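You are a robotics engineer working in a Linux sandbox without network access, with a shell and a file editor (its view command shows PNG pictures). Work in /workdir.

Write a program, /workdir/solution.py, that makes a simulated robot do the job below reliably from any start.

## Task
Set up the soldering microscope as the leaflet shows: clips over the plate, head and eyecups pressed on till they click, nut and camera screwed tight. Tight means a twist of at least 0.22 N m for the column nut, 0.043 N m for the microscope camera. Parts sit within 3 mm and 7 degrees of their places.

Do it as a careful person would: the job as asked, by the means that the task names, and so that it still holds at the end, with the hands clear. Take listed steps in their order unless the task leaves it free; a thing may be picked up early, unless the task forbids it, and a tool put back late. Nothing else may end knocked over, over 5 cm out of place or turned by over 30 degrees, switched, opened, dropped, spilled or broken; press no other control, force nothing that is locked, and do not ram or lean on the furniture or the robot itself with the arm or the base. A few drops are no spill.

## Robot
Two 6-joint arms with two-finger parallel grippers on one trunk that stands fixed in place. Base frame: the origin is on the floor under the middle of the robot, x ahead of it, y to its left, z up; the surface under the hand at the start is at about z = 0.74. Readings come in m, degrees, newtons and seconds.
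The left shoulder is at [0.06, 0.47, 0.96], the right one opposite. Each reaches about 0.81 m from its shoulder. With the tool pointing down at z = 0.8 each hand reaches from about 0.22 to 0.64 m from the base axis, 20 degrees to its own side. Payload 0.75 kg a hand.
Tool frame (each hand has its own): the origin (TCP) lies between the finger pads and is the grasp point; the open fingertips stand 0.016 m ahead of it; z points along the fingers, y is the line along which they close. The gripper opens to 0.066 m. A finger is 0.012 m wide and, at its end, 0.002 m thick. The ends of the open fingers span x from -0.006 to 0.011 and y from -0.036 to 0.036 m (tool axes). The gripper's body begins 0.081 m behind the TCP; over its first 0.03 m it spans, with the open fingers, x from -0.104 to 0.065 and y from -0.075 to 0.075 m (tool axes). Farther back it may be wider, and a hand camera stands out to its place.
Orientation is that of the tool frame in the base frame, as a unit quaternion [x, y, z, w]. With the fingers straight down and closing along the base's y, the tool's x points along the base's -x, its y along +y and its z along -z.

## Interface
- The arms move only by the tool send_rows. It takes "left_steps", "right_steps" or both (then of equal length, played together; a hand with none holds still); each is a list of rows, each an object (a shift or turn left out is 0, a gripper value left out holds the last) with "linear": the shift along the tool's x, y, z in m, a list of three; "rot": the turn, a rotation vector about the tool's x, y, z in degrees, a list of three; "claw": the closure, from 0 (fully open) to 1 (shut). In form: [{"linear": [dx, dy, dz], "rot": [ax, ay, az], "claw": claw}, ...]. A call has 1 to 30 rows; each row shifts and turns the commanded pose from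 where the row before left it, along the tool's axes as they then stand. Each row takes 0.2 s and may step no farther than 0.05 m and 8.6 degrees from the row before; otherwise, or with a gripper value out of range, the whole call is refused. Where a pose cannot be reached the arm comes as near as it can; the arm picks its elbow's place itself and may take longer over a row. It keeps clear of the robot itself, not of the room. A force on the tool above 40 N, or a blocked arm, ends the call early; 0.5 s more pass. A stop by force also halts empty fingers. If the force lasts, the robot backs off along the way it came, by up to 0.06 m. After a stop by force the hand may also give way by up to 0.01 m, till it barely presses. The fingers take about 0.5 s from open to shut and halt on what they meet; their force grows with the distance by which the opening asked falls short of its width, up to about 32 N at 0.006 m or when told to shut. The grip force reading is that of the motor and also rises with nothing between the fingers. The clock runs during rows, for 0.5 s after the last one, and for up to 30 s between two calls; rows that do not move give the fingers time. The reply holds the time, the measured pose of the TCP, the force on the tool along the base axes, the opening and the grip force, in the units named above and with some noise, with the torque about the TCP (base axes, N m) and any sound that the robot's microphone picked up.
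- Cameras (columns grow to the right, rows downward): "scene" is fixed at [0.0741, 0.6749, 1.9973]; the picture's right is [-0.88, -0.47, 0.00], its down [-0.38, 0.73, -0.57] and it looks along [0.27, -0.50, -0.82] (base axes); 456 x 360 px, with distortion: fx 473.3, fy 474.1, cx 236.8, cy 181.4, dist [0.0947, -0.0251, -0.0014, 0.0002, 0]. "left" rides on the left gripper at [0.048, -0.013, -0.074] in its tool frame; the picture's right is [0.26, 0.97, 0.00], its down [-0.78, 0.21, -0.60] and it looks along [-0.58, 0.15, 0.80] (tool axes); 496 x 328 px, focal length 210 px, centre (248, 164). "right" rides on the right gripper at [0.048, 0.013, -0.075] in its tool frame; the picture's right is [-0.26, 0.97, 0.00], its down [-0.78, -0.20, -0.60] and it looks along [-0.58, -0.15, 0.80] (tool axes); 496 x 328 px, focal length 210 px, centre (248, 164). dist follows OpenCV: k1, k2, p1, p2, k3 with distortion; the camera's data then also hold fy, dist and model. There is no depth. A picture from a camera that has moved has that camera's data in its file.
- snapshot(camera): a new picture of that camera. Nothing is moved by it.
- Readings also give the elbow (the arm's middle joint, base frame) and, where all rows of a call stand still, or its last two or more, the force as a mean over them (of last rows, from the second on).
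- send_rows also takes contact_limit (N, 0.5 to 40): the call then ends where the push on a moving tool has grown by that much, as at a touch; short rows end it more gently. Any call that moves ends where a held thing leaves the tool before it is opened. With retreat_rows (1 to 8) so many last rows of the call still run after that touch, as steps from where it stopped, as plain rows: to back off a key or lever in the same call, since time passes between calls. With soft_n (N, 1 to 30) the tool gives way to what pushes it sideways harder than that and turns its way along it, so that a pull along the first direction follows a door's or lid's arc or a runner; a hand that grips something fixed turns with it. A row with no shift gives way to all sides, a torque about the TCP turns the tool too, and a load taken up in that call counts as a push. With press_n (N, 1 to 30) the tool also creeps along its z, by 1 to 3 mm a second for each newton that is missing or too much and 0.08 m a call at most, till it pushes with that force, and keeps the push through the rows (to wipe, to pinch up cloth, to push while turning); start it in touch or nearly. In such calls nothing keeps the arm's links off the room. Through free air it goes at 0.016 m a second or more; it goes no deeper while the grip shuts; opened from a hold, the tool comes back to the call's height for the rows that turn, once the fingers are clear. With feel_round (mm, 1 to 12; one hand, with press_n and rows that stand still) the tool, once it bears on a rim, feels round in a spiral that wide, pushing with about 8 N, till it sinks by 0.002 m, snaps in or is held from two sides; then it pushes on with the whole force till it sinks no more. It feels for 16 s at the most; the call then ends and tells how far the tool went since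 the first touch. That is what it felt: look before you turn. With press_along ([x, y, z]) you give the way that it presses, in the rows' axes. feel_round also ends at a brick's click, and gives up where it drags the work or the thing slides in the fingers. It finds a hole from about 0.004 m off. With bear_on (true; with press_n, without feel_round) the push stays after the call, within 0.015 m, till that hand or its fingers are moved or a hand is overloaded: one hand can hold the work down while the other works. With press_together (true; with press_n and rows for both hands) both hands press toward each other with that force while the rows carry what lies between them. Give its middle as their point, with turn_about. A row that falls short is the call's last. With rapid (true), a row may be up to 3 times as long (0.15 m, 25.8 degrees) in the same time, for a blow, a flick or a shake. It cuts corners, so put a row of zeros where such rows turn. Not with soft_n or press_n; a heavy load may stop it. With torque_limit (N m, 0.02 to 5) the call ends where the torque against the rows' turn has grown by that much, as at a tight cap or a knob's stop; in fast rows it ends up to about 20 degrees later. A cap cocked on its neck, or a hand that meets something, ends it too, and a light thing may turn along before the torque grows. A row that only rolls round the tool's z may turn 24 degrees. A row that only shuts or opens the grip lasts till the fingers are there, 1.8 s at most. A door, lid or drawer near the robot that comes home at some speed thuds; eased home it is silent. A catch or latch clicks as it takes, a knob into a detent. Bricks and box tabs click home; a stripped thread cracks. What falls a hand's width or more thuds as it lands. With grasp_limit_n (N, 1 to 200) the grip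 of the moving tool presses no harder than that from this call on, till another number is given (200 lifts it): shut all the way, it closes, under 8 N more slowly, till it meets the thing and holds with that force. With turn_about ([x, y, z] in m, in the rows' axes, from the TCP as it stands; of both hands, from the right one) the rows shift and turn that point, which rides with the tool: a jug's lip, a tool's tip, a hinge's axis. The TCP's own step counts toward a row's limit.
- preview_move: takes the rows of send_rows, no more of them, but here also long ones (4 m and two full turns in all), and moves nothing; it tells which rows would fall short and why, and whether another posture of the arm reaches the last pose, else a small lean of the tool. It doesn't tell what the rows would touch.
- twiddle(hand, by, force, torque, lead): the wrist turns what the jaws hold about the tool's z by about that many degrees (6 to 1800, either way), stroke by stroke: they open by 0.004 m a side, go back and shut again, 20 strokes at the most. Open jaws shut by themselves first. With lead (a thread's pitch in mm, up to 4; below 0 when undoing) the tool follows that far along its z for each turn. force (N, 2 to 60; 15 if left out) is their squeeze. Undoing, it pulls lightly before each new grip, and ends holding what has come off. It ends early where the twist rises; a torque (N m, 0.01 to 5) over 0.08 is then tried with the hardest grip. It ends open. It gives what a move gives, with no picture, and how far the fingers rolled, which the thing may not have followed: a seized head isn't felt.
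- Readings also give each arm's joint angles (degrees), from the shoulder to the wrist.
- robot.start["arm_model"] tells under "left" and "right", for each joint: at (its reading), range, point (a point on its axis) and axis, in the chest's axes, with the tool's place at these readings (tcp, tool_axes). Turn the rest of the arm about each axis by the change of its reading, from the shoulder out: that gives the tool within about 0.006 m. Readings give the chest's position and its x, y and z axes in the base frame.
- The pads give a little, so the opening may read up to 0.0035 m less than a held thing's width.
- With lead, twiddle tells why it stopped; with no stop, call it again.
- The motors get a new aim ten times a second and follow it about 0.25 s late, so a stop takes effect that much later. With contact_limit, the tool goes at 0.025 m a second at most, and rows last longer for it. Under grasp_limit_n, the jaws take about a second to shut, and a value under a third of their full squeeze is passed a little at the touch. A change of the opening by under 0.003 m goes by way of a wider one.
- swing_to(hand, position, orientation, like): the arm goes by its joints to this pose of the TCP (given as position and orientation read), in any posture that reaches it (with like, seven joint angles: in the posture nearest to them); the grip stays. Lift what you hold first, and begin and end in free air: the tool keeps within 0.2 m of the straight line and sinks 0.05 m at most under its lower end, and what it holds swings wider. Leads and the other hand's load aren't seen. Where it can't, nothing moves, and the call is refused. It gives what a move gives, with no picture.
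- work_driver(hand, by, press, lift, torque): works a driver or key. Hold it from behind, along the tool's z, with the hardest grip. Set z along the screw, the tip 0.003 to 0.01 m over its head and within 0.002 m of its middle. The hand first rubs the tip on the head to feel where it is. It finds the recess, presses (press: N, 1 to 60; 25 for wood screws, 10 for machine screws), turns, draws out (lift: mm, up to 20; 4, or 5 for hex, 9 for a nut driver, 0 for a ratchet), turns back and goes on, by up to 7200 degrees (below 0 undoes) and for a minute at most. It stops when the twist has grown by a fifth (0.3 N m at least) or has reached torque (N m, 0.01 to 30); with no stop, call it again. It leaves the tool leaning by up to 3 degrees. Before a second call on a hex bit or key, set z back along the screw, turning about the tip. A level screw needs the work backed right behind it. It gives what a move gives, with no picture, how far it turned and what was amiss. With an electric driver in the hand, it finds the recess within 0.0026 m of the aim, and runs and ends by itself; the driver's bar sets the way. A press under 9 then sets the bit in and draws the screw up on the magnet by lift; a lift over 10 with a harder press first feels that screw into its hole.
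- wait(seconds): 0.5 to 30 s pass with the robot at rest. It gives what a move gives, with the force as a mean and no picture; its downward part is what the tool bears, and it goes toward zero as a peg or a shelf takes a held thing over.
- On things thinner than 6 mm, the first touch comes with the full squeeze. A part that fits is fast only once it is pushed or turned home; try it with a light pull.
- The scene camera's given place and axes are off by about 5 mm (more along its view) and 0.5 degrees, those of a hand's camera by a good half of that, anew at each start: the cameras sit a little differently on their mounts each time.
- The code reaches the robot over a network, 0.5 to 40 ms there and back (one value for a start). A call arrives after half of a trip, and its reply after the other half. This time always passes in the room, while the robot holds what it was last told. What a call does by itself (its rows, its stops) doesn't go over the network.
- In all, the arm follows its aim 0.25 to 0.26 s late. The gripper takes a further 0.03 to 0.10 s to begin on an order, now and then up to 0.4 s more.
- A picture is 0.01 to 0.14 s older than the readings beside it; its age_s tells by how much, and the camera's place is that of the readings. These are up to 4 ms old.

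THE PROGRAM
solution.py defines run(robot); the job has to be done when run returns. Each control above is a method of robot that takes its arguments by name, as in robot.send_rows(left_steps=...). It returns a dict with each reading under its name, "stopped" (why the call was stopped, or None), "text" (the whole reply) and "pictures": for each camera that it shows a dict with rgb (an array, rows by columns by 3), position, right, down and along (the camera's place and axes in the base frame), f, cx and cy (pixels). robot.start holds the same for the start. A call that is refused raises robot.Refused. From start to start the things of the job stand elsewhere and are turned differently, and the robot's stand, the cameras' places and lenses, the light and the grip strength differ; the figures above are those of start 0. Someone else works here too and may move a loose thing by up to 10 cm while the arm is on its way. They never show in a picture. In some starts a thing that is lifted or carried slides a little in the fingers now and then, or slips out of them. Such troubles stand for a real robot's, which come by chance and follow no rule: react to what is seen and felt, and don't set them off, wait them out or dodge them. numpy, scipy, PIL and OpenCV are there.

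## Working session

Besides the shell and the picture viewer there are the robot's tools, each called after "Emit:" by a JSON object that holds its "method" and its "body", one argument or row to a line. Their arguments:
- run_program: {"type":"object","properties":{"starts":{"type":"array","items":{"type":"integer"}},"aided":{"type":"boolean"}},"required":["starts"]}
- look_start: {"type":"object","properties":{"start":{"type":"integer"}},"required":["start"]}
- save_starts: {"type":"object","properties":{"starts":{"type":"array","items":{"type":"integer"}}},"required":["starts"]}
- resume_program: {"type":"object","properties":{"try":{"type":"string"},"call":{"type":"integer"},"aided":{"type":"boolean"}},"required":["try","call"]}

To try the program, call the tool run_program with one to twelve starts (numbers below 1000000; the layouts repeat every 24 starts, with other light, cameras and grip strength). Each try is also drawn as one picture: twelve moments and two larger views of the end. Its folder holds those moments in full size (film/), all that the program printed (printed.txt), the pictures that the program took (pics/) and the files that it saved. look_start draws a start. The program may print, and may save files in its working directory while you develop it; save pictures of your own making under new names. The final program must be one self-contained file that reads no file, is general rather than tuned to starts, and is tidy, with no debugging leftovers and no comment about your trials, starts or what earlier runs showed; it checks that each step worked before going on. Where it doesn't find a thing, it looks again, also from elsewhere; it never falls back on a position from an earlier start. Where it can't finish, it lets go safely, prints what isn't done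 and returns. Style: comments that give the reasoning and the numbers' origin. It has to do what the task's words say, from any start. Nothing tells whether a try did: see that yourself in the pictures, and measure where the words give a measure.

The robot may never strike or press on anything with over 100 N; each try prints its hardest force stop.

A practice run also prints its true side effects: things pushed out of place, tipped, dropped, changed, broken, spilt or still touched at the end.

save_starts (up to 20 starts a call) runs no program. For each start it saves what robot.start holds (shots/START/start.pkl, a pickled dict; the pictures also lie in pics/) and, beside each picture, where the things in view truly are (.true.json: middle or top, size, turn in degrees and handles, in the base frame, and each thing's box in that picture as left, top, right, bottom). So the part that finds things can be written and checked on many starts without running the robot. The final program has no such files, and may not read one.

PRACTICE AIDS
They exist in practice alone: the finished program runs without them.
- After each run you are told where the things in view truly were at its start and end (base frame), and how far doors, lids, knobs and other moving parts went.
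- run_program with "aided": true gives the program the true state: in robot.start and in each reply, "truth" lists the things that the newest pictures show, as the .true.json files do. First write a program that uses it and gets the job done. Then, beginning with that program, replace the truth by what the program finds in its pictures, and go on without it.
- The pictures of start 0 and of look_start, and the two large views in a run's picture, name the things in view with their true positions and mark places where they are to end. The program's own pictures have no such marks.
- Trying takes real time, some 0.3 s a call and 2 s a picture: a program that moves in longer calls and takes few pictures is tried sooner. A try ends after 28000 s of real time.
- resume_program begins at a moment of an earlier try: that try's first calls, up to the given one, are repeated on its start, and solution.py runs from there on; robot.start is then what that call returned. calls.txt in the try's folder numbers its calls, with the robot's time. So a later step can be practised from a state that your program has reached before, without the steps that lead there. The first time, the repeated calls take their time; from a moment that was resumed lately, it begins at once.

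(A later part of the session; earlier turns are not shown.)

```bash
cd /workdir; cat src/g_arm.py src/f_scene.py
```

```text
# ---------------------------------------------------------------- knowing where a hand truly is

class Calibration:
    """What lies between the motors' readings and the true poses of tool and camera: the place of
    the arm's foot, an offset in each joint and the camera's seat on the gripper."""

    def __init__(self, chain, mount):
        self.chain, self.given = chain, mount
        self.samples = []
        # The stated errors of joints (some degrees) and mount (some mm); the foot's allowance
        # also takes up the scene camera's error in placing the board.
        self.prior = np.zeros((18, 18))
        self.prior[:6, :6] = information(np.eye(4), 12, 0.8)
        self.prior[6:12, 6:12] = np.eye(6) / (2 * DEG) ** 2
        self.prior[12:, 12:] = information(mount, (3, 3, 6), 0.3)
        self.spread = np.linalg.inv(self.prior)
        self.set(np.zeros(18))

    def set(self, values):
        foot = pose(None, self.chain.shoulder)
        self.values, self.offsets = values, values[6:12]
        self.base, self.mount = twist(foot, values[:6]) @ inv(foot), twist(self.given, values[12:])

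    def tool(self, q):
        return self.base @ self.chain.forward(q + self.offsets)

    def slopes(self, q):
        """How the camera's pose changes with each of the 18 values."""
        T = self.tool(q)
        eye, J = (T @ self.mount)[:3, 3], np.zeros((6, 18))
        J[:, :6] = np.eye(6)
        J[:3, 3:6] = np.cross(eye - self.chain.shoulder, np.eye(3))
        J[:, 6:12] = np.kron(np.eye(2), self.base[:3, :3]) @ self.chain.jacobian(q + self.offsets, apply(inv(self.base), eye))
        J[:, 12:] = np.kron(np.eye(2), T[:3, :3])
        return J

    def doubt(self, q):
        """Covariance of the camera's pose as the readings give it."""
        J = self.slopes(q)
        return J @ self.spread @ J.T + UNMODELLED

    def learn(self, views):
        """Takes in views whose cameras were fitted to the scene. Those that disagree with the rest count little."""
        self.samples = [v for v in self.samples if v not in views] + list(views)
        for _ in range(4):
            held, pull = self.prior.copy(), -self.prior @ self.values
            for view in self.samples:
                J, miss = self.slopes(view.q), difference(view.T, self.tool(view.q) @ self.mount)
                weight = np.linalg.inv(view.covariance + UNMODELLED)
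                if len(self.samples) > 3:
                    weight /= 1 + miss @ weight @ miss / 20
                held, pull = held + J.T @ weight @ J, pull + J.T @ weight @ miss
            self.spread = np.linalg.inv(held)
            self.set(self.values + self.spread @ pull)


UNMODELLED = np.diag([0.4 * MM] * 3 + [0.1 * DEG] * 3) ** 2      # the scatter that the 18 values leave


# ---------------------------------------------------------------- moving a soft arm

STIFFNESS = np.array([43, 265, 227, 10, 37, 10.0])      # N m per radian of each joint's servo


class Slack:
    """A joint comes to rest short of its command: by its sag under the arm's weight and a load, and by friction
    against the way it last went. A Kalman filter for each joint follows sag, friction and a rest,
    beginning with the values that slow sweeps of the joints give."""

    SCATTER = np.array([0.1, 0.13, 0.18, 0.14, 0.19, 0.18]) * DEG       # what no model foretells of one move

    def __init__(self):
        self.state = np.array([[0, 0.157, 0.157, 0, 0, 0], [0.17, 0.78, 0.3, 0.2, 0.2, 0.18], [0] * 6]).T * DEG
        self.spread = np.array([np.diag([0.01, 0.04 + 0.1 * half / DEG, 0.05]) ** 2 * DEG ** 2 for half in self.state[:, 1]])

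    def terms(self, weight, load, way):
        loaded = np.where(np.arange(6) == 1, 0.55 + 0.07 * np.abs(weight + load), 1)       # the shoulder rubs more under load
        return np.stack([weight, -way * loaded, np.ones_like(way)], -1)

    def lag(self, weight, load, way):
        return (self.terms(weight, load, way) * self.state).sum(-1) + load / STIFFNESS

    def forget(self, amount):
        """In another posture, or with another load, the rest is another."""
        self.spread += np.diag([0, 0.015, 0.06]) ** 2 * DEG ** 2 * amount

    def reset(self):
        self.state[:, 2] = self.spread[:, 2] = self.spread[:, :, 2] = 0
        self.spread[:, 2, 2] = (0.06 * DEG) ** 2

    def learn(self, weight, load, way, lag):
        h = self.terms(weight, load, way)
        surprise = np.clip(lag - self.lag(weight, load, way), -0.7 * DEG, 0.7 * DEG) * np.abs(way)
        # A surprise far beyond the scatter means that the command has shifted, as it may with a fixed thing in the fingers.
        self.spread[:, 2, 2] += np.maximum(surprise ** 2 - (2 * self.SCATTER) ** 2, 0) / 2
        pull = np.einsum("jab,jb->ja", self.spread, h)
        gain = pull / ((pull * h).sum(1) + self.SCATTER ** 2)[:, None] * np.abs(way)[:, None]
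        self.state += gain * surprise[:, None]
        self.spread -= gain[:, :, None] * pull[:, None, :]


class Arm:
    WIDEST = 66 * MM

    def __init__(self, robot, side, scene):
        self.robot, self.side, self.scene, self.rng = robot, side, scene, np.random.default_rng(0)
        self.chain = Chain(robot.start["arm_model"][side], scene.chest)
        self.held = self.hold = self.grasp = None       # a part, its pose in the tool's axes and how it was meant to be held
        self.source, self.retried = None, 0     # where that part lay, and how often placing it went wrong
        self.bound_for_seat = False             # or for a rest
        self.engaged = None                     # the part that the fingers are round
        self.strength = 7.8                     # N m that the shoulder lifts surely; friction stalls it from 8 on
        self.read(robot.start)
        self.cal = Calibration(self.chain, inv(self.chain.forward(self.q)) @ View(robot.start["pictures"][side]).T)
        self.slack = Slack()
        self.command = self.resting()           # the joint angles last asked for
        self.local = np.eye(4)                  # what the latest picture adds to the calibration
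        outward = np.sign(self.chain.shoulder[1])
        self.parking = np.array([25 * outward, -25, 100, 0, 90, 0]) * DEG

    # -------- readings

    def read(self, reply):
        self.reply = reply
        T = pose(Rotation.from_quat(reply[self.side + "_orientation"]).as_matrix(), reply[self.side + "_position"])
        coarse = np.array(reply[self.side + "_joint angles"])[Chain.MOVING] * DEG * self.chain.signs
        # The pose is read more finely than the joints, and agrees with them except near a singular posture.
        fine = self.chain.solve(T, coarse)
        self.q = fine if fine is not None and np.abs(fine - coarse).max() < 1.5 * DEG else coarse
        self.opening = reply[self.side + "_gripper_width"]
        if self.held is not None:
            self.held.T = self.tool() @ self.hold
            self.held.clicked |= self.held.catch > 0 and any(sound in reply.get("heard", "") for sound in ("snap", "click"))

    def tool(self, q=None):
        return self.local @ self.cal.tool(self.q if q is None else q)

    def angles(self, T):
        """Joint readings at which the tool is truly at these poses, the wrist bent the usual way."""
        return self.chain.solve_all(inv(self.local @ self.cal.base) @ T)[..., 0, :] - self.cal.offsets

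    def room(self, q):
        """Degrees left to a joint's stop or to a straight wrist, at which its rolls would race."""
        return np.minimum(self.chain.room(q), np.nan_to_num(np.degrees(q[..., 4]) - 8, nan=-99))

    def look(self):
        view = View(self.robot.snapshot(camera=self.side)["pictures"][self.side])
        view.arm, view.q = self, self.q.copy()
        view.near = [Thing(finger_shape(self.opening), inv(self.cal.mount), "fingers")]
        self.expect(view)
        return view

    def expect(self, view):
        """Puts a view's camera where the readings have it."""
        view.T = self.cal.tool(view.q) @ self.cal.mount
        view.prior, view.info = view.T.copy(), np.linalg.inv(self.cal.doubt(view.q))

    # -------- commands

    def call(self, method, **arguments):
        try:
            reply = method(**arguments)
        except self.robot.Refused as refusal:
            raise NoWay(f"the {self.side} arm refused a move: {refusal}")
        self.read(reply)
        if reply["stopped"]:
            self.command = self.q               # a stop sets the command to the measured pose
            self.slack.reset()
            raise Trouble(f"the {self.side} arm was stopped: {reply['stopped']}")
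        if any("out of reach" in key for key in reply):
            self.slack.reset()
            self.command = self.resting()
            raise Trouble(f"the {self.side} arm fell short")

    def torque(self, q, force, point):
        """What a force at a point of the held part puts on each joint."""
        point = (self.chain.forward(q) @ self.hold @ np.r_[point, 1])[..., :3]
        return force @ self.chain.jacobian(q, point)[..., :3, :]

    def weights(self, q):
        """The joints' torques from the arm's own weight and from that of the held part."""
        load = 0 * q if self.held is None else self.torque(q, -9.81 * self.held.mass * EZ, self.held.shape.middle)
        return self.chain.weight(q), load

    def spare(self, q, part):
        """N m that the shoulder has left for rising with a part in the hand. Its sag shows the arm to weigh 0.73 of the typical."""
        reach = np.linalg.norm((self.chain.forward(q)[..., :3, 3] - self.chain.shoulder)[..., :2], axis=-1)
        return self.strength - 0.73 * self.chain.weight(q)[..., 1] - (0 if part is None else 9.81 * part.mass * reach)

    def resting(self):
        """The command under which the arm stays as it is and presses on nothing."""
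        return self.q - self.slack.lag(*self.weights(self.q), np.zeros(6))

    def anchor(self):
        """Rows are steps from the last command; this makes that command known. For free air only."""
        self.slack.reset()
        command = self.resting()
        T = self.chain.forward(command)
        self.call(self.robot.swing_to, hand=self.side, position=T[:3, 3].tolist(),
                  orientation=Rotation.from_matrix(T[:3, :3]).as_quat().tolist(), like=list(self.reply[self.side + "_joint angles"]))
        self.command = command

    def rows_to(self, commands):
        """The rows that take the command through these joint angles."""
        last, rows = self.command, []
        for command in commands:
            whole = difference(self.chain.forward(command), self.chain.forward(last))
            pieces = int(max(np.linalg.norm(whole[:3]) / 0.046, np.linalg.norm(whole[3:]) / (8.2 * DEG))) + 1
            along = self.chain.forward(np.linspace(last, command, pieces + 1))
            steps = [inv(a) @ b for a, b in zip(along, along[1:])]
            rows += [{"linear": D[:3, 3].tolist(), "rot": (rotvec(D[:3, :3]) / DEG).tolist()} for D in steps]
            last = command
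        self.command = last
        return rows

    def send(self, rows, **limits):
        for first in range(0, len(rows), 30):
            self.call(self.robot.send_rows, **{self.side + "_steps": rows[first:first + 30]}, **limits)

    def play(self, path, push=np.zeros((1, 6)), free=True):
        """Leads the joints along a path of readings, one a row. `push` is a torque (N m, per row and
        joint) that they are to exert on top. A joint with less far to go than its scatter is left in
        the middle of its friction, where it stays put."""
        path = np.atleast_2d(path)
        ways, way, reached = [], np.clip(push[-1] / 0.2, -1, 1), self.q
        for q in path:
            going = np.abs(q - reached) > 0.6 * Slack.SCATTER
            way, reached = np.where(going, np.sign(q - reached), way), np.where(going, q, reached)
            ways.append(way)
        weight, load = self.weights(path)
        self.send(self.rows_to(path - self.slack.lag(weight, load - push, np.array(ways))))
        if free:
            self.slack.learn(*self.weights(self.q), way, self.q - self.command)

    def straight(self, T, step):
        """The joints' path for a straight move of the tool, `step` m a row."""
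        here = self.tool()
        whole = difference(T, here)
        count = int(max(np.linalg.norm(whole[:3]), 0.2 * np.linalg.norm(whole[3:])) / step) + 1
        path = self.angles(np.array([twist(here, whole * k / count) for k in range(1, count + 1)]))
        if self.chain.room(path).min() < min(self.chain.room(self.q) - 0.5, 1) \
                or np.abs(np.diff(np.vstack([self.q, path]), axis=0)).max() > 40 * DEG:
            raise NoWay(f"the {self.side} arm does not reach that far")
        return path

    def line(self, T, step=15 * MM, free=True):
        self.play(self.straight(T, step), free=free)

    def edge(self, by, locked=()):
        """Shifts the hand without some joints, and without those that would pass a stop; it tilts a little for that."""
        path, free = [self.q], ~np.isin(np.arange(6), locked)
        while len(path) <= 6:
            J = self.chain.jacobian(path[-1]) * np.outer([1, 1, 1, 0.04, 0.04, 0.04], free)
            q = path[-1] + np.clip(np.linalg.lstsq(J, np.r_[by / 6, 0, 0, 0], rcond=1e-6)[0], -5 * DEG, 5 * DEG) * free
            blocked = self.chain.rooms(q) < np.minimum(self.chain.rooms(path[-1]), 2)
            free &= ~blocked
            path += [] if blocked.any() else [q]
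        self.play(path, free=False)

    def retreat(self, T, step, free=True):
        """Draws the hand back to a pose, straight if it can."""
        try:
            self.line(T, step, free)
        except NoWay:
            self.edge(T[:3, 3] - self.tool()[:3, 3])

    def hoist(self, rise):
        """Lifts the held part. Where that is too much for the shoulder, elbow and wrist do it."""
        if self.spare(self.q, self.held) > 0:
            self.retreat(moved(self.tool(), rise * EZ), 8 * MM)
        else:
            self.edge(rise * EZ, locked=[1])

    def reach(self, T, step):
        """A straight move that is corrected once if need be. Returns the distance that is left."""
        for _ in range(2):
            self.line(T, step)
            miss = np.linalg.norm(self.tool()[:3, 3] - T[:3, 3])
            if miss < 1.6 * MM:
                break
        return miss

    def grip(self, opening, newtons=200):
        """Sets the fingers; the joints are eased first, or the jolt would set them sliding."""
        claw = float(np.clip(1 - opening / self.WIDEST, 0, 1))
        self.send(self.rows_to([self.resting()]) + [{"claw": claw}], grasp_limit_n=newtons)

    # -------- keeping clear

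    def gaps(self, q, opening, cargo=None, skip=(), tips=0.0):
        """For postures (n, 6): how near the hand, the forearm and points that ride with the tool come to anything.
        The fingertips, whose place is known best, may be granted more, most of all at the ground, which they may touch."""
        T, joints, _ = self.chain.frames(q + self.cal.offsets)
        balls = hand_balls(round(opening, 3))
        if cargo is not None:
            balls = np.vstack([balls, np.c_[cargo, np.zeros(len(cargo))]])
        links = np.concatenate([np.linspace(joints[:, 2], joints[:, 4], 8, axis=1),
                                np.linspace(joints[:, 1], joints[:, 2], 6, axis=1)[:, 3:5]], 1)
        points = np.concatenate([carry(T, balls[:, :3]), links], 1)
        granted, radii = np.r_[tips * (balls[:, 2] > 0), np.zeros(links.shape[1])], np.r_[balls[:, 3], [32 * MM] * links.shape[1]]
        return self.scene.clearance(apply(self.local @ self.cal.base, points), radii, skip, granted)

    def route(self, goal, margin=16 * MM, detours=0):
        """A path of readings to the goal: the shortest way over raised postures that keeps clear, else over random ones too.
        The margin covers the lag at full speed; a narrow way is gone slowly and does with less."""
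        cargo = None if self.held is None else apply(self.hold, self.held.skin)

        def gaps(q):
            return self.gaps(q, self.opening, cargo, [self.held])

        def extent(a, b):
            return np.abs(b - a) @ [0.5, 0.45, 0.35, 0.12, 0.2, 0.08]       # how far the hand's parts go, at most

        nodes = [self.q, goal]
        for q in (self.q, goal):
            T = self.tool(q)
            inward = unit((self.chain.shoulder - T[:3, 3]) * [1, 1, 0])
            nodes += [self.angles(moved(T, up * EZ + back * inward))
                      for up, back in ((.04, 0), (.1, 0), (.2, 0), (.05, .05), (.12, .1), (.25, .15))]
            nodes += [np.r_[q[0], self.parking[1:3], q[3:]], np.r_[q[0], self.parking[1:]]]
            nodes += list(q + self.rng.uniform([-15, 0, -30, -90, -50, -90], [15, 0, 10, 90, 70, 90], (detours, 6)) * DEG)
        if self.spare(self.q, self.held) < 0.2:             # folding the hand inward relieves the shoulder
            waist, shoulder, elbow, roll, pitch, spin = self.q
            for raised, folded in grid([6, 14, 30], [25, 50, 75, 100]) * DEG:
                wrist = [roll * 0.5 ** (folded / (25 * DEG)), min(pitch + folded, 120 * DEG), spin]
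                nodes += [np.r_[waist, shoulder - back, max(elbow - raised, 23 * DEG) + back, wrist] for back in (0, 25 * DEG)]
        nodes = np.array(nodes[:2] + [q for q in nodes[2:] if self.room(q) > 3])
        own = gaps(nodes)
        nodes = nodes[(own > margin) | (np.arange(len(nodes)) < 2)]
        length, weak = extent(nodes[:, None], nodes) + 0.03, self.spare(nodes, self.held) < 0
        length[(nodes[:, 1] < nodes[:, None, 1]) & (weak | weak[:, None])] = np.inf
        legs = {}
        while True:
            total, before = dijkstra(length, indices=0, return_predecessors=True)
            if not np.isfinite(total[1]) and margin > 7 * MM:
                return self.route(goal, 0.63 * margin, detours + 60)
            if not np.isfinite(total[1]):
                raise NoWay(f"the {self.side} arm finds no free way")
            stops = [1]
            while stops[0] != 0:
                stops.insert(0, before[stops[0]])
            for a, b in zip(stops, stops[1:]):
                if (a, b) not in legs:
                    u = np.linspace(0, 1, int(length[a, b] / 0.015) + 2)
                    q = nodes[a] + u[:, None] * (nodes[b] - nodes[a])
                    need = np.full(len(u), margin)
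                    for end, far in ((a, u), (b, 1 - u)):
                        if end < 2:             # next to a tight start or goal less has to do
                            need = np.minimum(need, own[end] - 2 * MM + 6 * margin * far * length[a, b])
                    legs[a, b] = q, gaps(q)
                    stalls = q[-1, 1] < q[0, 1] and self.spare(q, self.held).min() < 0
                    if stalls or (legs[a, b][1] < need).any():
                        length[a, b] = np.inf
                        break
            else:
                return np.vstack([self.paced(*legs[leg]) for leg in zip(stops, stops[1:])])

    def paced(self, q, gaps):
        """Rows along a leg: full speed in the open, slower near things, at both ends and for a laden shoulder that rises."""
        T = self.chain.forward(q)
        steps = np.array([difference(b, a) for a, b in zip(T, T[1:])])
        cost = np.maximum(np.linalg.norm(steps[:, :3], axis=1) / 0.04, np.linalg.norm(steps[:, 3:], axis=1) / (7.5 * DEG))
        cost = np.maximum(cost, np.abs(np.diff(q, axis=0)).max(1) / (12 * DEG))
        cost = np.maximum(cost, -np.diff(q[:, 1]) / DEG / (1 + 2.2 * np.maximum(self.spare(q[1:], self.held), 0)))
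        cost = np.r_[0, np.cumsum(cost * np.clip(28 * MM / np.maximum(gaps[1:], MM), 1, 2.5) + 1e-9)]
        count = int(cost[-1]) + 2
        sizes = np.minimum(1, 0.5 + np.minimum(np.arange(count), np.arange(count)[::-1]))
        marks = np.cumsum(sizes) / sizes.sum() * cost[-1]
        return np.stack([np.interp(marks, cost, column) for column in q.T], 1)

    def travel(self, goal, anchored=True):
        """Goes through free air to a posture, or to the posture for a pose."""
        self.local = np.eye(4)
        goal = self.angles(goal) if goal.ndim == 2 else goal
        if self.room(goal) < 0:
            raise NoWay(f"the {self.side} arm does not reach that far")
        path = self.route(goal)
        if anchored:
            self.anchor()
        self.slack.forget(1)
        try:
            self.play(path, free=False)
        except Trouble:
            self.strength -= 0.2 * (self.spare(self.q, self.held) < 1)          # it may have stalled
            raise
        if np.abs(self.q - goal).max() > 4 * DEG:
            raise Trouble(f"the {self.side} arm fell short")

    @property
    def parked(self):
        return np.abs(self.q - self.parking).max() < 4 * DEG

    def park(self):
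        if not self.parked:
            self.travel(self.parking)


# ---------------------------------------------------------------- what stands where

TABLE_Z, BOARD_THICKNESS = 0.74, 8 * MM


class Trouble(Exception):
    """A step went wrong; the text says how."""


class NoWay(Trouble):
    """An arm cannot get somewhere; nothing has moved."""


class Scene:
    """Everything known on the table, and how near the arms come to it."""

    def __init__(self, chest):
        self.chest, self.trunk = chest, Thing(TRUNK, pose(None, chest), "trunk")
        self.table, self.board, self.holders, self.stand = self.fixed = [
            Thing(shape, np.eye(4), name)
            for shape, name in ((TABLE, "table"), (BOARD, "board"), (HOLDERS, "holders"), (STAND, "stand"))]
        self.marks = self.fixed[1:]
        self.leaflet = Thing(LEAFLET, np.eye(4), "leaflet")
        self.beside = [Thing(shape, np.eye(4)) for shape in BESIDE]
        self.kit, self.parts, self.arms = kit(self.stand), [], []       # `parts` holds those of the kit whose place is known

    def set_board(self, T):
        for thing in self.fixed + self.beside:
            thing.T = T.copy()

    @property
    def things(self):
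        return self.fixed + [self.trunk, self.leaflet] + self.parts

    def use(self, arm):
        """One arm works at a time; the other waits beyond its reach."""
        for other in self.arms:
            if other is not arm:
                other.park()
        return arm

    def ground(self, points):
        """The height of the table, the board or the stand's foot under each point."""
        x, y, _ = np.abs(apply(inv(self.board.T), points)).T
        return TABLE_Z + np.select([(x < 0.11) & (y < 0.08), (x < 0.145) & (y < 0.38)], [28 * MM, BOARD_THICKNESS], 0)

    def clearance(self, points, radii, skip=(), leeway=0.0, horizon=30 * MM):
        """For sets of balls (sets, balls, 3): each set's least distance from all things but those skipped; none counts
        as more than `horizon`. A ball is granted its `leeway`, and three times as much over the ground, but none at the board's edge."""
        flat = points.reshape(-1, 3)
        radii, leeway = (np.broadcast_to(values, points.shape[:2]).ravel() for values in (radii, leeway))
        gap, lowest, raised = np.full(len(flat), horizon), flat[:, 2] - radii - horizon, flat + np.outer(3 * leeway, EZ)
        if self.table not in skip:              # other furniture adjoins the table at the same height
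            gap = np.minimum(gap, raised[:, 2] - radii - TABLE_Z)
        for thing in self.things[1:] + self.beside:
            if thing in skip:
                continue
            low, high = thing.bounds()
            near = np.flatnonzero(lowest < high[2])
            reach = radii[near] + horizon
            for axis in (1, 0):
                within = (flat[near, axis] > low[axis] - reach) & (flat[near, axis] < high[axis] + reach)
                near, reach = near[within], reach[within]
            if len(near):
                balls, granted = (raised[near], 0) if thing is self.board else (flat[near], leeway[near])
                distance = thing.shape.distance(apply(inv(thing.T), balls)) - radii[near] + granted
                # The robot itself keeps its hands some 8 mm from its trunk.
                gap[near] = np.minimum(gap[near], distance - 8 * MM * (thing is self.trunk))
        return gap.reshape(points.shape[:2]).min(1, initial=horizon)
```

```bash
cd /workdir; cat src/i_find.py; cat dbg.py x3.py
```

```text
# ---------------------------------------------------------------- finding the parts

PALETTE = np.array([WHITE, BLACK, RED, YELLOW, GREEN, BLUE, NAVY, STEEL], float)


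def tint(rgb):
    """A colour as its hue (three shares of its brightness) and the logarithm of that brightness."""
    lifted = np.asarray(rgb, np.float32)[..., :3] + 14          # keeps the hue of dark pixels calm
    level = lifted.mean(-1, keepdims=True)
    return np.concatenate([lifted / level, np.log(level)], -1)


def likeness(seen, wanted, darker, lighter, hue):
    """0 to 1: whether a tint can be the wanted one, in shade or in full light."""
    hue = hue + 0.22 * np.linalg.norm(wanted[..., :3] - 1, axis=-1)
    level = seen[..., 3] - wanted[..., 3]
    off = np.maximum(np.maximum(-level - darker, level - lighter), 0) / 0.13
    return np.exp(-0.5 * (((seen[..., :3] - wanted[..., :3]) ** 2).sum(-1) / hue ** 2 + off ** 2))


def palette_table():
    """How well each colour, in steps of 4, matches each of the palette; sides get as little as a fifth of the light."""
    seen = tint(np.indices((64,) * 3).reshape(3, -1).T * 4 + 2)
    dimmest = [0.6, 0.1, 0.25, 0.35, 0.2, 0.35, 0.2, 0.3]
    return np.stack([np.max([likeness(seen, tint(colour * light), 0.15, 0.15, 0.07) for light in np.geomspace(low, 1.25, 6)], 0)
                     for colour, low in zip(PALETTE, dimmest)], -1)


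MATCHES = palette_table()


def evidence(view, scene):
    """For each pixel: how much it speaks for (up to 1) or against (to -1) an unknown thing of each
    colour of the palette, and the depth of the known thing behind it (0 where it tells nothing)."""
    width, height = view.size
    uv = grid(np.arange(0, height, 2), np.arange(0, width, 2))[:, ::-1] + 0.5
    placed = view.placed(scene.things)
    depth, colour, which = cast(view, placed, uv)
    plain = np.isin(which, [k for k, (thing, _) in enumerate(placed) if thing in (scene.table, scene.board, scene.stand)])
    gain = np.median(lookup(view.rgb, uv)[plain] / colour[plain, :3], 0) if plain.sum() > 300 else np.ones(3)
    rgb = np.clip(view.rgb / gain, 0, 255).astype(np.uint8)

    def full(values):
        return cv2.resize(values.astype(np.float32).reshape((height + 1) // 2, (width + 1) // 2, -1), (width, height),
                          interpolation=cv2.INTER_NEAREST)

    seen, expected = tint(rgb), tint(full(colour[:, :3]))
    match = MATCHES[(rgb >> 2) @ np.array([4096, 64, 1])]
    usual = likeness(seen, expected, 0.55, 0.2, 0.045)[..., None]
    votes = match * (1 - usual) - usual * (1 - match)
    # Steel, and white in the shade, are as grey as the board; they show by streaks where the board is smooth.
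    level = cv2.cvtColor(rgb, cv2.COLOR_RGB2GRAY)
    streaks = cv2.absdiff(level, cv2.medianBlur(level, 11)) / (level + np.float32(14))
    smooth = usual[..., 0] * np.exp(-0.5 * (cv2.GaussianBlur(streaks, (0, 0), 0.8) / 0.06) ** 2)
    mirrored = np.maximum(match[..., -1], 0.85 * (1 - match[..., 1:5].max(-1)))         # steel also mirrors the blue table
    votes[..., -1] = mirrored * (1 - smooth) - smooth
    votes[..., 0] = match[..., 0] * (1 - smooth) - smooth * (1 - 0.6 * match[..., 0])
    # Along the known things' own edges a pixel's doubt in their places would pass for something new.
    busy = cv2.morphologyEx(expected, cv2.MORPH_GRADIENT, np.ones((5, 5))).max(-1) > 0.1
    return votes, np.where(busy, 0, full(np.where(plain, depth, 0)))


class Volume:
    """For each 4 mm cell over the bench and each colour: whether the pictures agree that it is there."""

    STEP = 4 * MM

    def __init__(self, scene, views):
        self.scene, self.corner = scene, scene.board.T @ shift(WORK_X[0], WORK_Y[0], -6 * MM)
        self.size = (np.array([np.ptp(WORK_X), np.ptp(WORK_Y), 0.1]) / self.STEP).astype(int)
        cells = np.indices(self.size, np.float32).reshape(3, -1) * np.float32(self.STEP)
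        votes, weights = np.zeros((cells.shape[1], len(PALETTE)), np.float32), np.zeros(cells.shape[1], np.float32)
        for view in views:
            said, depth = evidence(view, scene)
            M = (inv(view.T) @ self.corner).astype(np.float32)
            x, y, z = M[:3, :3] @ cells + M[:3, 3:]
            scale = np.float32(view.f) / np.maximum(z, 0.02)
            u, v = x * scale + np.float32(view.centre[0] + 0.5), y * scale + np.float32(view.centre[1] + 0.5)
            cell = np.flatnonzero((z > 0.04) & (z < 0.6) & (u >= 0) & (u < view.size[0]) & (v >= 0) & (v < view.size[1]))
            pixel = v[cell].astype(int) * view.size[0] + u[cell].astype(int)
            open_to = z[cell] < depth.ravel()[pixel]
            cell, pixel = cell[open_to], pixel[open_to]
            weight = np.minimum(0.28 / z[cell], 1.3) ** 2
            votes[cell] += said.reshape(-1, len(PALETTE))[pixel] * weight[:, None]
            weights[cell] += weight
        votes /= weights[:, None] + 0.8
        behind, aside, _ = apply(inv(scene.leaflet.T) @ self.corner, cells.T).T
        votes[(behind > -8 * MM) & (np.abs(aside) < 0.225)] = -0.3              # the leaflet and its prop
        self.votes = np.ascontiguousarray(votes.T).reshape(-1, *self.size)
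        # Steel shows thinner than it is, while ghosts are thick; so it counts by how it stands out from what is round it.
        self.votes[-1] -= 0.5 * cv2.GaussianBlur(self.votes[-1], (0, 0), 2.5) * (weights / (weights + 0.8)).reshape(self.size)

    def scores(self, T, points, colours):
        """The mean vote for coloured points at each of many poses."""
        where = carry(inv(self.corner) @ T, points) / self.STEP
        total = sum(map_coordinates(self.votes[k], np.moveaxis(where[:, colours == k], -1, 0), order=1).sum(1)
                    for k in set(colours))
        return total / len(points)

    def clear(self, thing):
        """Takes away the votes that a newly found thing accounts for."""
        middle = apply(inv(self.corner), thing.middle) / self.STEP
        reach = thing.shape.radius / self.STEP + 2
        cells = grid(*[np.arange(max(0, int(m - reach)), min(n, int(m + reach) + 1)) for m, n in zip(middle, self.size)])
        inside = cells[thing.shape.distance(apply(inv(thing.T) @ self.corner, cells * self.STEP)) < 4 * MM].astype(int)
        self.votes[(slice(None), *inside.T)] = -0.3

    def peaks(self, colours, count, height=0.1):
        """The places where the votes for some colours are thickest, 30 mm apart at least."""
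        strength = np.maximum(self.votes[colours, :, :, :int(height / self.STEP)].max(0) - 0.1, 0) ** 2
        plan, found = cv2.GaussianBlur(strength.sum(2), (0, 0), 1.5), []
        least = max(0.04 * plan.max(), 0.004)
        while len(found) < count and plan.max() > least:
            i, j = np.unravel_index(plan.argmax(), plan.shape)
            found.append(np.array([i, j, strength[max(i - 2, 0):i + 3, max(j - 2, 0):j + 3].sum((0, 1)).argmax()]))
            cv2.circle(plan, (int(j), int(i)), int(30 * MM / self.STEP), 0, -1)
        return apply(self.corner, np.reshape(found, (-1, 3)) * self.STEP)

    def guesses(self, shape, key, count, rng):
        """So many distinct poses of a shape, whose colour `key` stands out most; the likeliest first."""
        points, colours = speckles(shape, 160)
        key = (PALETTE == key).all(1).argmax()
        n, seeds = 9000 if np.abs(shape.middle[:2]).max() > MM else 3000, []
        for peak in self.peaks([key], count + 2, 2 * shape.radius + 8 * MM):
            # Random poses that put a point of that colour there: upright, lying, upside down or leaning.
            lean = rng.choice([0, 90, 180], n, p=[0.35, 0.55, 0.1]) + rng.normal(size=n) * rng.choice([2, 22], n, p=[0.65, 0.35])
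            spin = np.where(rng.random(n) < 0.7, rng.choice([90, 270], n), rng.uniform(0, 360, n))     # mostly on a flank
            R = Rotation.from_euler("ZYZ", np.c_[rng.uniform(0, 360, n), lean, spin], degrees=True).as_matrix()
            place = peak + rng.normal(size=(n, 3)) * 3 * MM - np.einsum("nij,nj->ni", R, rng.choice(points[colours == key], n))
            place[:, 2] = self.scene.ground(place + R @ shape.middle) - (R[:, 2] @ points.T).min(1)
            T = poses(R, place)
            seeds += list(T[distinct(T, self.scores(T, points[::3], colours[::3]), shape, 3)])
        if not seeds:
            return []
        T = np.array(seeds)
        best = self.scores(T, points, colours)
        for size in np.geomspace(1, 0.15, 8):
            step = rng.normal(size=(len(T) * 30, 6)) * size * np.repeat([3 * MM, 9 * DEG], 3)
            nudge = poses(Rotation.from_rotvec(step[:, 3:]).as_matrix(), step[:, :3])
            tried = T.repeat(30, 0) @ pose(None, shape.middle) @ nudge @ pose(None, -shape.middle)
            scores = self.scores(tried, points, colours).reshape(len(T), 30)
            better = scores.max(1) > best
            T[better] = tried[scores.argmax(1) + 30 * np.arange(len(T))][better]
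            best = np.maximum(best, scores.max(1))
        return [T[k] for k in distinct(T, best, shape, count) if best[k] > 5 / count * best.max()]


def speckles(shape, count):
    """Points on a shape with the numbers of their colours in the palette."""
    points, faces = shape.surface(count)
    return points, np.linalg.norm(tint(shape.colours[faces])[:, None] - tint(PALETTE), axis=2).argmin(1)


def distinct(T, scores, shape, count):
    """The best of many poses that differ in place, in their axis or in the lie of what sticks out."""
    tips = carry(T, np.array([[0, 0, 0], [0, 0, 2 * shape.middle[2]], shape.middle * [3, 3, 1]]))
    scores, chosen = scores.copy(), []
    while len(chosen) < count and scores.max() > -np.inf:
        chosen.append(scores.argmax())
        apart = np.linalg.norm(tips - tips[chosen[-1]], axis=2).max(1)
        scores[(apart < 0.5 * shape.radius) & (T[:, :3, 2] @ T[chosen[-1], :3, 2] > 0.7)] = -np.inf
    return chosen


def best_views(views, thing, count):
    """The views that show a thing largest, clear of the fingers."""
    points, worth = apply(thing.T, thing.shape.surface(12)[0]), []
    for view in views:
        local = apply(inv(view.T), points)
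        uv = view.pixels(local)
        free = view.inside(uv) & (local[:, 2] > 0.03)
        if free.any():
            free &= cast(view, [(t, t.T) for t in view.near], uv.clip(0, view.size))[2] < 0
        worth.append(free.mean() / np.linalg.norm(local, axis=1).mean())
    return [views[k] for k in np.argsort(worth)[::-1][:count] if worth[k] > 0.6]


def pointer_votes(part, views, scene):
    """For each turn of a part, in steps of 2 degrees: how much the pictures' edges speak for or against its leaf
    or key being there. Where that would be hidden they say nothing; one clear picture gives about 0.4."""
    body, pointer = POINTERS[part.shape]
    others, votes = [t for t in scene.things if t is not part] + [Thing(body, part.T)], np.zeros((18, 10))
    for view in views:
        for sector in range(len(votes)):
            tried = Thing(pointer, part.T @ turn(EZ, 20 * sector + 9))
            outline, seen = Outline(view, others + [tried], [tried], spacing=1.5), inv(view.T) @ tried.T
            if len(outline.uv):
                scores = edge_scores(view, outline, seen @ turns(EZ, range(-9, 10, 2)) @ inv(seen), 1.0)
                votes[sector] += (scores - 0.3) * min(len(outline.uv) / 30, 1)
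    return votes.ravel()


def levelled(part, scene):
    """The nearest pose in which a part stands or lies flat on the ground."""
    axis, middle = part.T[:3, 2], part.middle
    T = pose(align(axis, axis * ([0, 0, 1] if abs(axis[2]) > 0.7 else [1, 1, 0])) @ part.T[:3, :3])
    if part.shape is CLIP and abs(axis[2]) <= 0.7:      # it rolls until its leaf, 4 degrees below level, meets the ground
        T = T @ turn(EZ, -np.sign(T[2, 1]) * (4 + np.degrees(np.arcsin(T[2, 0]))))
    T = moved(T, middle - apply(T, part.shape.middle))
    skin = apply(T, part.shape.vertices)
    return moved(T, (scene.ground(skin) - skin[:, 2]).max() * EZ)


def recognise(part, guesses, volume, views, scene):
    """Puts a part at the best of some guessed poses and their twins, and returns how convincing that is:
    the share of its edges that the pictures show, half its colours' votes, less for not resting on anything."""
    others, points = [t for t in scene.things if t is not part], speckles(part.shape, 700)

    def judged(T, shift_mm=6, turn_deg=15):
        part.T = T
        doubt = information(np.eye(4), shift_mm, turn_deg, part.middle - T[:3, 3])
        share, count = fit(best_views(views, part, 5), others + [part], {part: doubt}, (), (6, 3, 2))[part]
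        skin = apply(part.T, part.shape.vertices)
        afloat = abs((skin[:, 2] - scene.ground(skin)).min())
        colour = volume.scores(part.T[None], *points)[0]
        doubt = np.clip(20 * afloat - 0.05, 0, 0.15) + 0.1 * (part.key is STEEL)            # any streak passes for steel
        return share * count / (count + 25) + 0.5 * colour - doubt, part.T

    results = [(0.0, part.T)]
    for T in guesses:
        results.append(judged(T))
        if results[-1][0] > 0.9:
            break
    score, T = max(results, key=lambda result: result[0])
    if score > 0.35 and len(part.twins):
        twins = T @ part.twins
        results += [judged(twins[k]) for k in np.argsort(-volume.scores(twins, *points))[:5]]
    score, part.T = max(results, key=lambda result: result[0])
    if score > 0.35 and part.shape is ZOOM:
        score, part.T = judged(part.T @ turn(EZ, 2 * pointer_votes(part, best_views(views, part, 8), scene).argmax()))
    if score > 0.35:                            # most parts lie flat, which pictures from afar show poorly
        free, flat = part.T, judged(levelled(part, scene), (4, 4, 0.3), (0.5, 0.5, 10))
        score, part.T = max([(score, free), flat], key=lambda result: result[0] + 0.06 * (result is flat))
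    if part.flip is not None and part.T[2, 2] < 0:
        part.T = part.T @ part.flip
    if part.shape is NUT and part.T[2, 2] < -0.7:       # its narrow base shows from near by only
        part.T = part.T @ about(8.35, EX, 180)
    return score


def identify(wanted, views, scene, rng, bar):
    """Looks for parts in some views; those that convince are put into the scene. Plain colours go first, then
    big parts before small ones, which would fit inside them. Big parts leave ghosts in the votes round them, which
    would drown the small clips; so those, and what was missed, get fresh votes and more guesses."""
    earlier = [part for part in wanted if part in scene.parts]
    scene.parts = [part for part in scene.parts if part not in wanted]
    wanted = sorted(wanted, key=lambda part: (part not in earlier, part.key in (BLACK, STEEL), -part.shape.areas.sum()))
    for batch, count in (([part for part in wanted if part.shape is not CLIP], 10), (wanted, 18)):
        batch = [part for part in batch if part not in scene.parts]
        volume = Volume(scene, views) if batch else None
        for part in batch:
            score = recognise(part, [part.T], volume, views, scene) if part in earlier else 0
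            if score < bar:
                score = recognise(part, volume.guesses(part.shape, part.key, count, rng), volume, views, scene)
            part.score = score
            if score > bar and all(other.shape.distance(apply(inv(other.T), part.middle[None]))[0] > 0 for other in scene.parts):
                scene.parts.append(part)
                volume.clear(part)


def find_parts(wanted, views, scene, rng, rounds):
    """Finds parts in the views at hand, then checks them, and seeks the rest, in closer ones."""
    for turn_number in range(rounds):
        identify(wanted, views, scene, rng, max(0.7 - 0.04 * turn_number, 0.55))
        missing = [part for part in wanted if part not in scene.parts]
        if turn_number > 0:
            wanted = missing
        if not wanted or turn_number == rounds - 1:
            break
        spots = [part.middle for part in wanted if part not in missing]
        if missing:
            spots += list(Volume(scene, views).peaks(np.arange(len(PALETTE)), 2 + 2 * len(missing)))
        if spots:
            count = int(np.clip(len(spots) * 0.8, 2, 14))
            views = views + tour(scene, plan_survey(scene.arms, scene, np.array(spots), views, count, (0.17, 0.27), rng))
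    return not missing

# ================= practice harness =================
import pickle,sys,os,traceback
np.set_printoptions(precision=1,suppress=True,linewidth=200)
CAP=3700
class Tap:
    def __init__(s,robot,n=0): s.r=robot; s.n=n; s.start=robot.start; s.Refused=robot.Refused; s.truth={}
    def __getattr__(s,k):
        f=getattr(s.r,k)
        def g(**a):
            if time.time()-DBG['t0']>CAP: raise RuntimeError('time cap')
            s.n+=1; o=f(**a); s.last=o
            if o.get('truth'): s.truth=o['truth']
            extra={k:v for k,v in o.items() if not k.startswith(('left_','right_','chest')) and k not in('t','text','pictures','truth','stopped','taken') and 'allow' not in k}
            extra={k:v for k,v in extra.items() if not k.startswith('stop')}
            if extra or o.get('stopped'): log('REPLY',k,o.get('stopped'),extra)
            return o
        return g
DBG=dict(t0=time.time(),ims=[],log=None)
def log(*a):
    r=DBG['robot']; print(f'[{r.n}]',*a,file=DBG['log'],flush=True)
def say(*a):
    log(*a); print(f"[{DBG['robot'].n}]",*a)
Job.kit=property(lambda s:s.scene.kit)
def state(job):
    sc=job.scene; K=job.kit
    return dict(n=job.robot.n,start=DBG['start'],trunk=sc.trunk.T,board=sc.board.T,stand=sc.stand.T,leaflet=None if sc.leaflet is None else sc.leaflet.T,
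      parts=[dict(T=p.T,mounted=p.mounted,done=p.done,inscene=p in sc.parts) for p in K],
      arms=[dict(values=a.cal.values,spread=a.cal.spread,samples=[(v.q,v.T,v.covariance) for v in a.cal.samples],slack=(a.slack.state,a.slack.spread),command=a.command,
        held=None if a.held is None else K.index(a.held),hold=a.hold,grasp=a.grasp and a.grasp.__dict__,local=a.local,strength=a.strength) for a in sc.arms])
def checkpoint(job,name):
    pickle.dump(state(job),open(f'ck_{job.robot.n}.pkl','wb')); log('CHECKPOINT',name,f"real {time.time()-DBG['t0']:.0f}s cpu {time.process_time():.0f}s")
def restore(robot,S):
    now=robot.start; robot.start=S['start']; job=Job(robot); sc=job.scene; sc.set_board(S['board']); sc.leaflet=None if S['leaflet'] is None else Thing(LEAFLET,S['leaflet'],'leaflet')
    sc.stand.T=S.get('stand',S['board']); sc.trunk.T=S.get('trunk',moved(sc.trunk.T,np.mean([a['values'][:3] for a in S['arms']],0)))
    for p,e in zip(job.kit,S['parts']):
        p.T=e['T']
        p.done=e.get('done',e['mounted'] and not(p.tight and p.offset()[1]>2*MM))
        if e['mounted']: p.settle(p.offset()[1] if p.tight and p.offset()[1]>2*MM else 0)
        if e['inscene']: sc.parts.append(p)
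    class V: pass
    for a,e in zip(sc.arms,S['arms']):
        a.cal.set(e['values']); a.cal.spread=e['spread']
        for q,T,c in e['samples']: v=V(); v.q,v.T,v.covariance=q,T,c; a.cal.samples.append(v)
        a.slack.state,a.slack.spread=e['slack']; a.command,a.hold,a.local=[e[k] for k in('command','hold','local')]
        a.held=None if e['held'] is None else job.kit[e['held']]
        if now is not None: a.read(now)
    return job
def start_no(): return int(os.path.basename(os.getcwd()).split('start')[1].split('_')[0])
def vs_truth(p):
    job=DBG['job']; T=[x for x in (job.robot.truth or []) if x['name']==p.name]
    if not T: return ''
    c=apply(inv(job.scene.board.T),p.middle)+stand_of(start_no())+[0,.001,0]; e=min(T,key=lambda x:np.linalg.norm(x['centre']-c))
    return f"truth-me {(e['centre']-c)/MM} tilt {e['tilt']}/{angle_between(p.T[:3,2],EZ):.0f}"
def flush_images():
    if DBG['ims']: cv2.imwrite(f"im_{DBG['robot'].n}.jpg",cv2.resize(tile(DBG['ims'],3),None,fx=.7,fy=.7,interpolation=cv2.INTER_AREA)); DBG['ims']=[]
_observe=observe
def observe(arm,loose,earlier=(),slid=1.0,reaches=(5,3,2)):
    b={t:t.T.copy() for t in loose}; h=None if arm.held is None else arm.hold.copy()
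    v,f=_observe(arm,loose,earlier,slid,reaches); q=arm.cal.tool(arm.q)
    s=f'look local {mmdeg(difference(arm.local@q,q))} stand {mmdeg(difference(arm.scene.stand.T,arm.scene.board.T))[[0,1,5]]} {f[arm.scene.stand][0]:.2f}'
    for t in loose: s+=f' | {t.name} {f[t][0]:.2f}/{f[t][1]} d{mmdeg(difference(t.T,b[t]))} {vs_truth(t)}'
    if h is not None: P=pose(None,arm.grasp.pinch); s+=f' | held {f[arm.held][0]:.2f}/{f[arm.held][1]} d{mmdeg(difference(arm.hold@P,h@P))} {vs_truth(arm.held)}'
    log(s); sc=arm.scene; K=DBG['job'].kit
    pickle.dump(dict(n=DBG['robot'].n,rgb=v.rgb,f=v.f,centre=v.centre,T=v.T,info=v.info,prior=v.prior,mount=arm.cal.mount,opening=arm.opening,board=sc.board.T,stand=sc.stand.T,parts=[(p.T,p in sc.parts,p.mounted) for p in K],
        held=None if arm.held is None else K.index(arm.held),hold=arm.hold,loose=[K.index(t) for t in loose if t in K],truth=DBG['robot'].truth),open('obs.pkl','ab'))
    im=draw(v,[t for t in sc.things if t is not arm.held],list(loose)+v.near[1:]+sc.marks,2)[:520,130:860].copy(); cv2.putText(im,str(DBG['robot'].n),(5,25),0,.8,(0,255,255),2); DBG['ims'].append(im)
    if len(DBG['ims'])>=9: flush_images()
    return v,f
_line=Arm.line
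def line(self,T,step=15*MM,free=True):
    a=self.tool(); _line(self,T,step,free); log(f'  line {np.linalg.norm(T[:3,3]-a[:3,3])/MM:.0f} miss',mmdeg(difference(self.tool(),T)),'F',np.array(self.reply[self.side+'_wrist_force']))
Arm.line=line
_learn=Slack.learn
def learn(self,w,load,way,lag):
    arm=[a for a in DBG['job'].scene.arms if a.slack is self][0]
    if arm.held is not None:
        r=(lag-self.lag(w,load,way)+self.state[:,2])*np.abs(way); g=load/arm.held.mass/STIFFNESS*np.abs(way); W=g/self.SCATTER**2
        if W@g>0: log(f'   mass {arm.held.name} {arm.held.mass+W@r/(W@g):.2f} +- {(W@g)**-.5:.2f}')
    _learn(self,w,load,way,lag)
Slack.learn=learn
_grip=Arm.grip
def grip(self,opening,**k):
    a=self.tool(); _grip(self,opening,**k); log(f'  grip {opening/MM:.1f} -> {self.opening/MM:.1f}',self.reply[self.side+'_finger_force'],mmdeg(difference(self.tool(),a)))
Arm.grip=grip
def _wrapP(name):
    f=getattr(Placing,name)
    def g(self,*a,**k):
        h=self.height; r=f(self,*a,**k)
        log(f' {name}{tuple(round(x,4) for x in a)} h {h/MM:.1f} -> {self.height/MM:.1f} off',mmdeg(difference(self.part.T,self.goal))[[0,1,3,4,5]],'F',np.array(self.arm.reply[self.arm.side+'_wrist_force'])); return r
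    setattr(Placing,name,g)
for _n in('touch','enter','lower','stir','click','press'): _wrapP(_n)
_play=Arm.play
def play(self,path,push=np.zeros((1,6)),free=True):
    a=self.tool(); _play(self,path,push,free)
    if sys._getframe(1).f_code.co_name in('press','edge'): log('   ',sys._getframe(1).f_code.co_name,'step',mmdeg(difference(self.tool(),a)),'F',np.array(self.reply[self.side+'_wrist_force']))
Arm.play=play
_repoint=repoint
def repoint(part,votes,lead):
    T=part.T; _repoint(part,votes,lead); log(f' POINT {part.name} best {wrap(2*votes.argmax(),360):.0f} {votes.max():.2f} at0 {votes[0]:.2f} turned by {heading((inv(T)@part.T)[:,0]):.0f} now {part.offset()[3]:.1f}',[x['yaw'] for x in DBG['robot'].truth or [] if x['name']==part.name])
_settle=Part.settle
def settle(self,height=0.):
    o=self.offset()
    if not self.mounted and 'job' in DBG: log('settle',self.name,np.array([o[0]/MM,o[1]/MM,o[2],o[3]]))
    _settle(self,height)
Part.settle=settle
_next=next_move
def next_move(scene,part,rng,shunned):
    t=time.time(); m=_next(scene,part,rng,shunned); log('PLAN',m.part.name,m.arm.side,f'cost {m.cost:.1f} lean {m.grasp.lean} rank {m.grasp.rank} final {m.final} {time.time()-t:.0f}s'); return m
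_fetching=fetching
def fetching(scene,part,rng,shunned):
    t=time.time(); m=_fetching(scene,part,rng,shunned)
    if m: log('PLAN fetch',m.part.name,m.arm.side,f'cost {m.cost:.1f} lean {m.grasp.lean} rank {m.grasp.rank} {time.time()-t:.0f}s')
    return m
_drive=Screwing.drive
def drive(self,d,push):
    r=_drive(self,d,push); DBG.setdefault('dr',[]).append(f"{d}:{100*r:.0f}({self.arm.opening/MM:.1f})"); return r
Screwing.drive=drive
def _wrapS(name):
    f=getattr(Screwing,name)
    def g(self):
        a=self.angle; DBG['dr']=[]
        try: f(self)
        finally:
            T=[x['yaw'] for x in DBG['robot'].truth or [] if x['name'] in(self.part.name,self.part.parent.name)]
            log(f'STROKE {self.arm.side} lean {self.grasp.lean} {a:.0f}->{self.angle:.0f} h {self.part.offset()[1]/MM:.1f} proofs {self.proofs}',*DBG['dr'],T)
    setattr(Screwing,name,g)
_wrapS('wrench'); _wrapS('clutch')
_print=print
def print(*a,**k):
    if 'file' not in k and DBG['log'] and not str(a[0]).startswith('['): log('PRINT',*a); a=(f"[{DBG['robot'].n}]",)+a
    _print(*a,**k)
def begin(robot,resume=None):
    DBG['log']=open('log.txt','w'); S=None if resume is None else pickle.load(open(resume,'rb'))
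    DBG['robot']=r=Tap(robot,S['n'] if S else 0); DBG['start']=S['start'] if S else robot.start
    DBG['job']=job=restore(r,S) if S else Job(r); return job
def report(job):
    for p in job.kit:
        if p.mounted: log('  ',p.name,'off seat',mmdeg(difference(p.T,p.seat))[:3],f'tilt {angle_between(p.T[:3,2],p.seat[:3,2]):.1f}')
def run(robot):
    job=begin(robot,RESUME)
    try:
        if not RESUME:
            job.survey(); say('survey',[round(float(getattr(p,'score',0)),2) for p in job.kit],len(job.scene.parts)); checkpoint(job,'survey')
        if len(STEPS) and STEPS[0]==0:
            for p in job.scene.parts[:]: job.pursue(p,fetching,6)
            checkpoint(job,'fetched')
        for k in STEPS:
            p=job.kit[k]; job.pursue(p,next_move,24)
            if not p.done: say('GIVEN UP',p.name); break
            flush_images(); checkpoint(job,p.name)
        job.leave()
    except Exception: say(traceback.format_exc()[-400:])
    flush_images(); report(job); say('END',[p.name for p in job.kit if not p.done],f"real {time.time()-DBG['t0']:.0f}s cpu {time.process_time():.0f}s")
```

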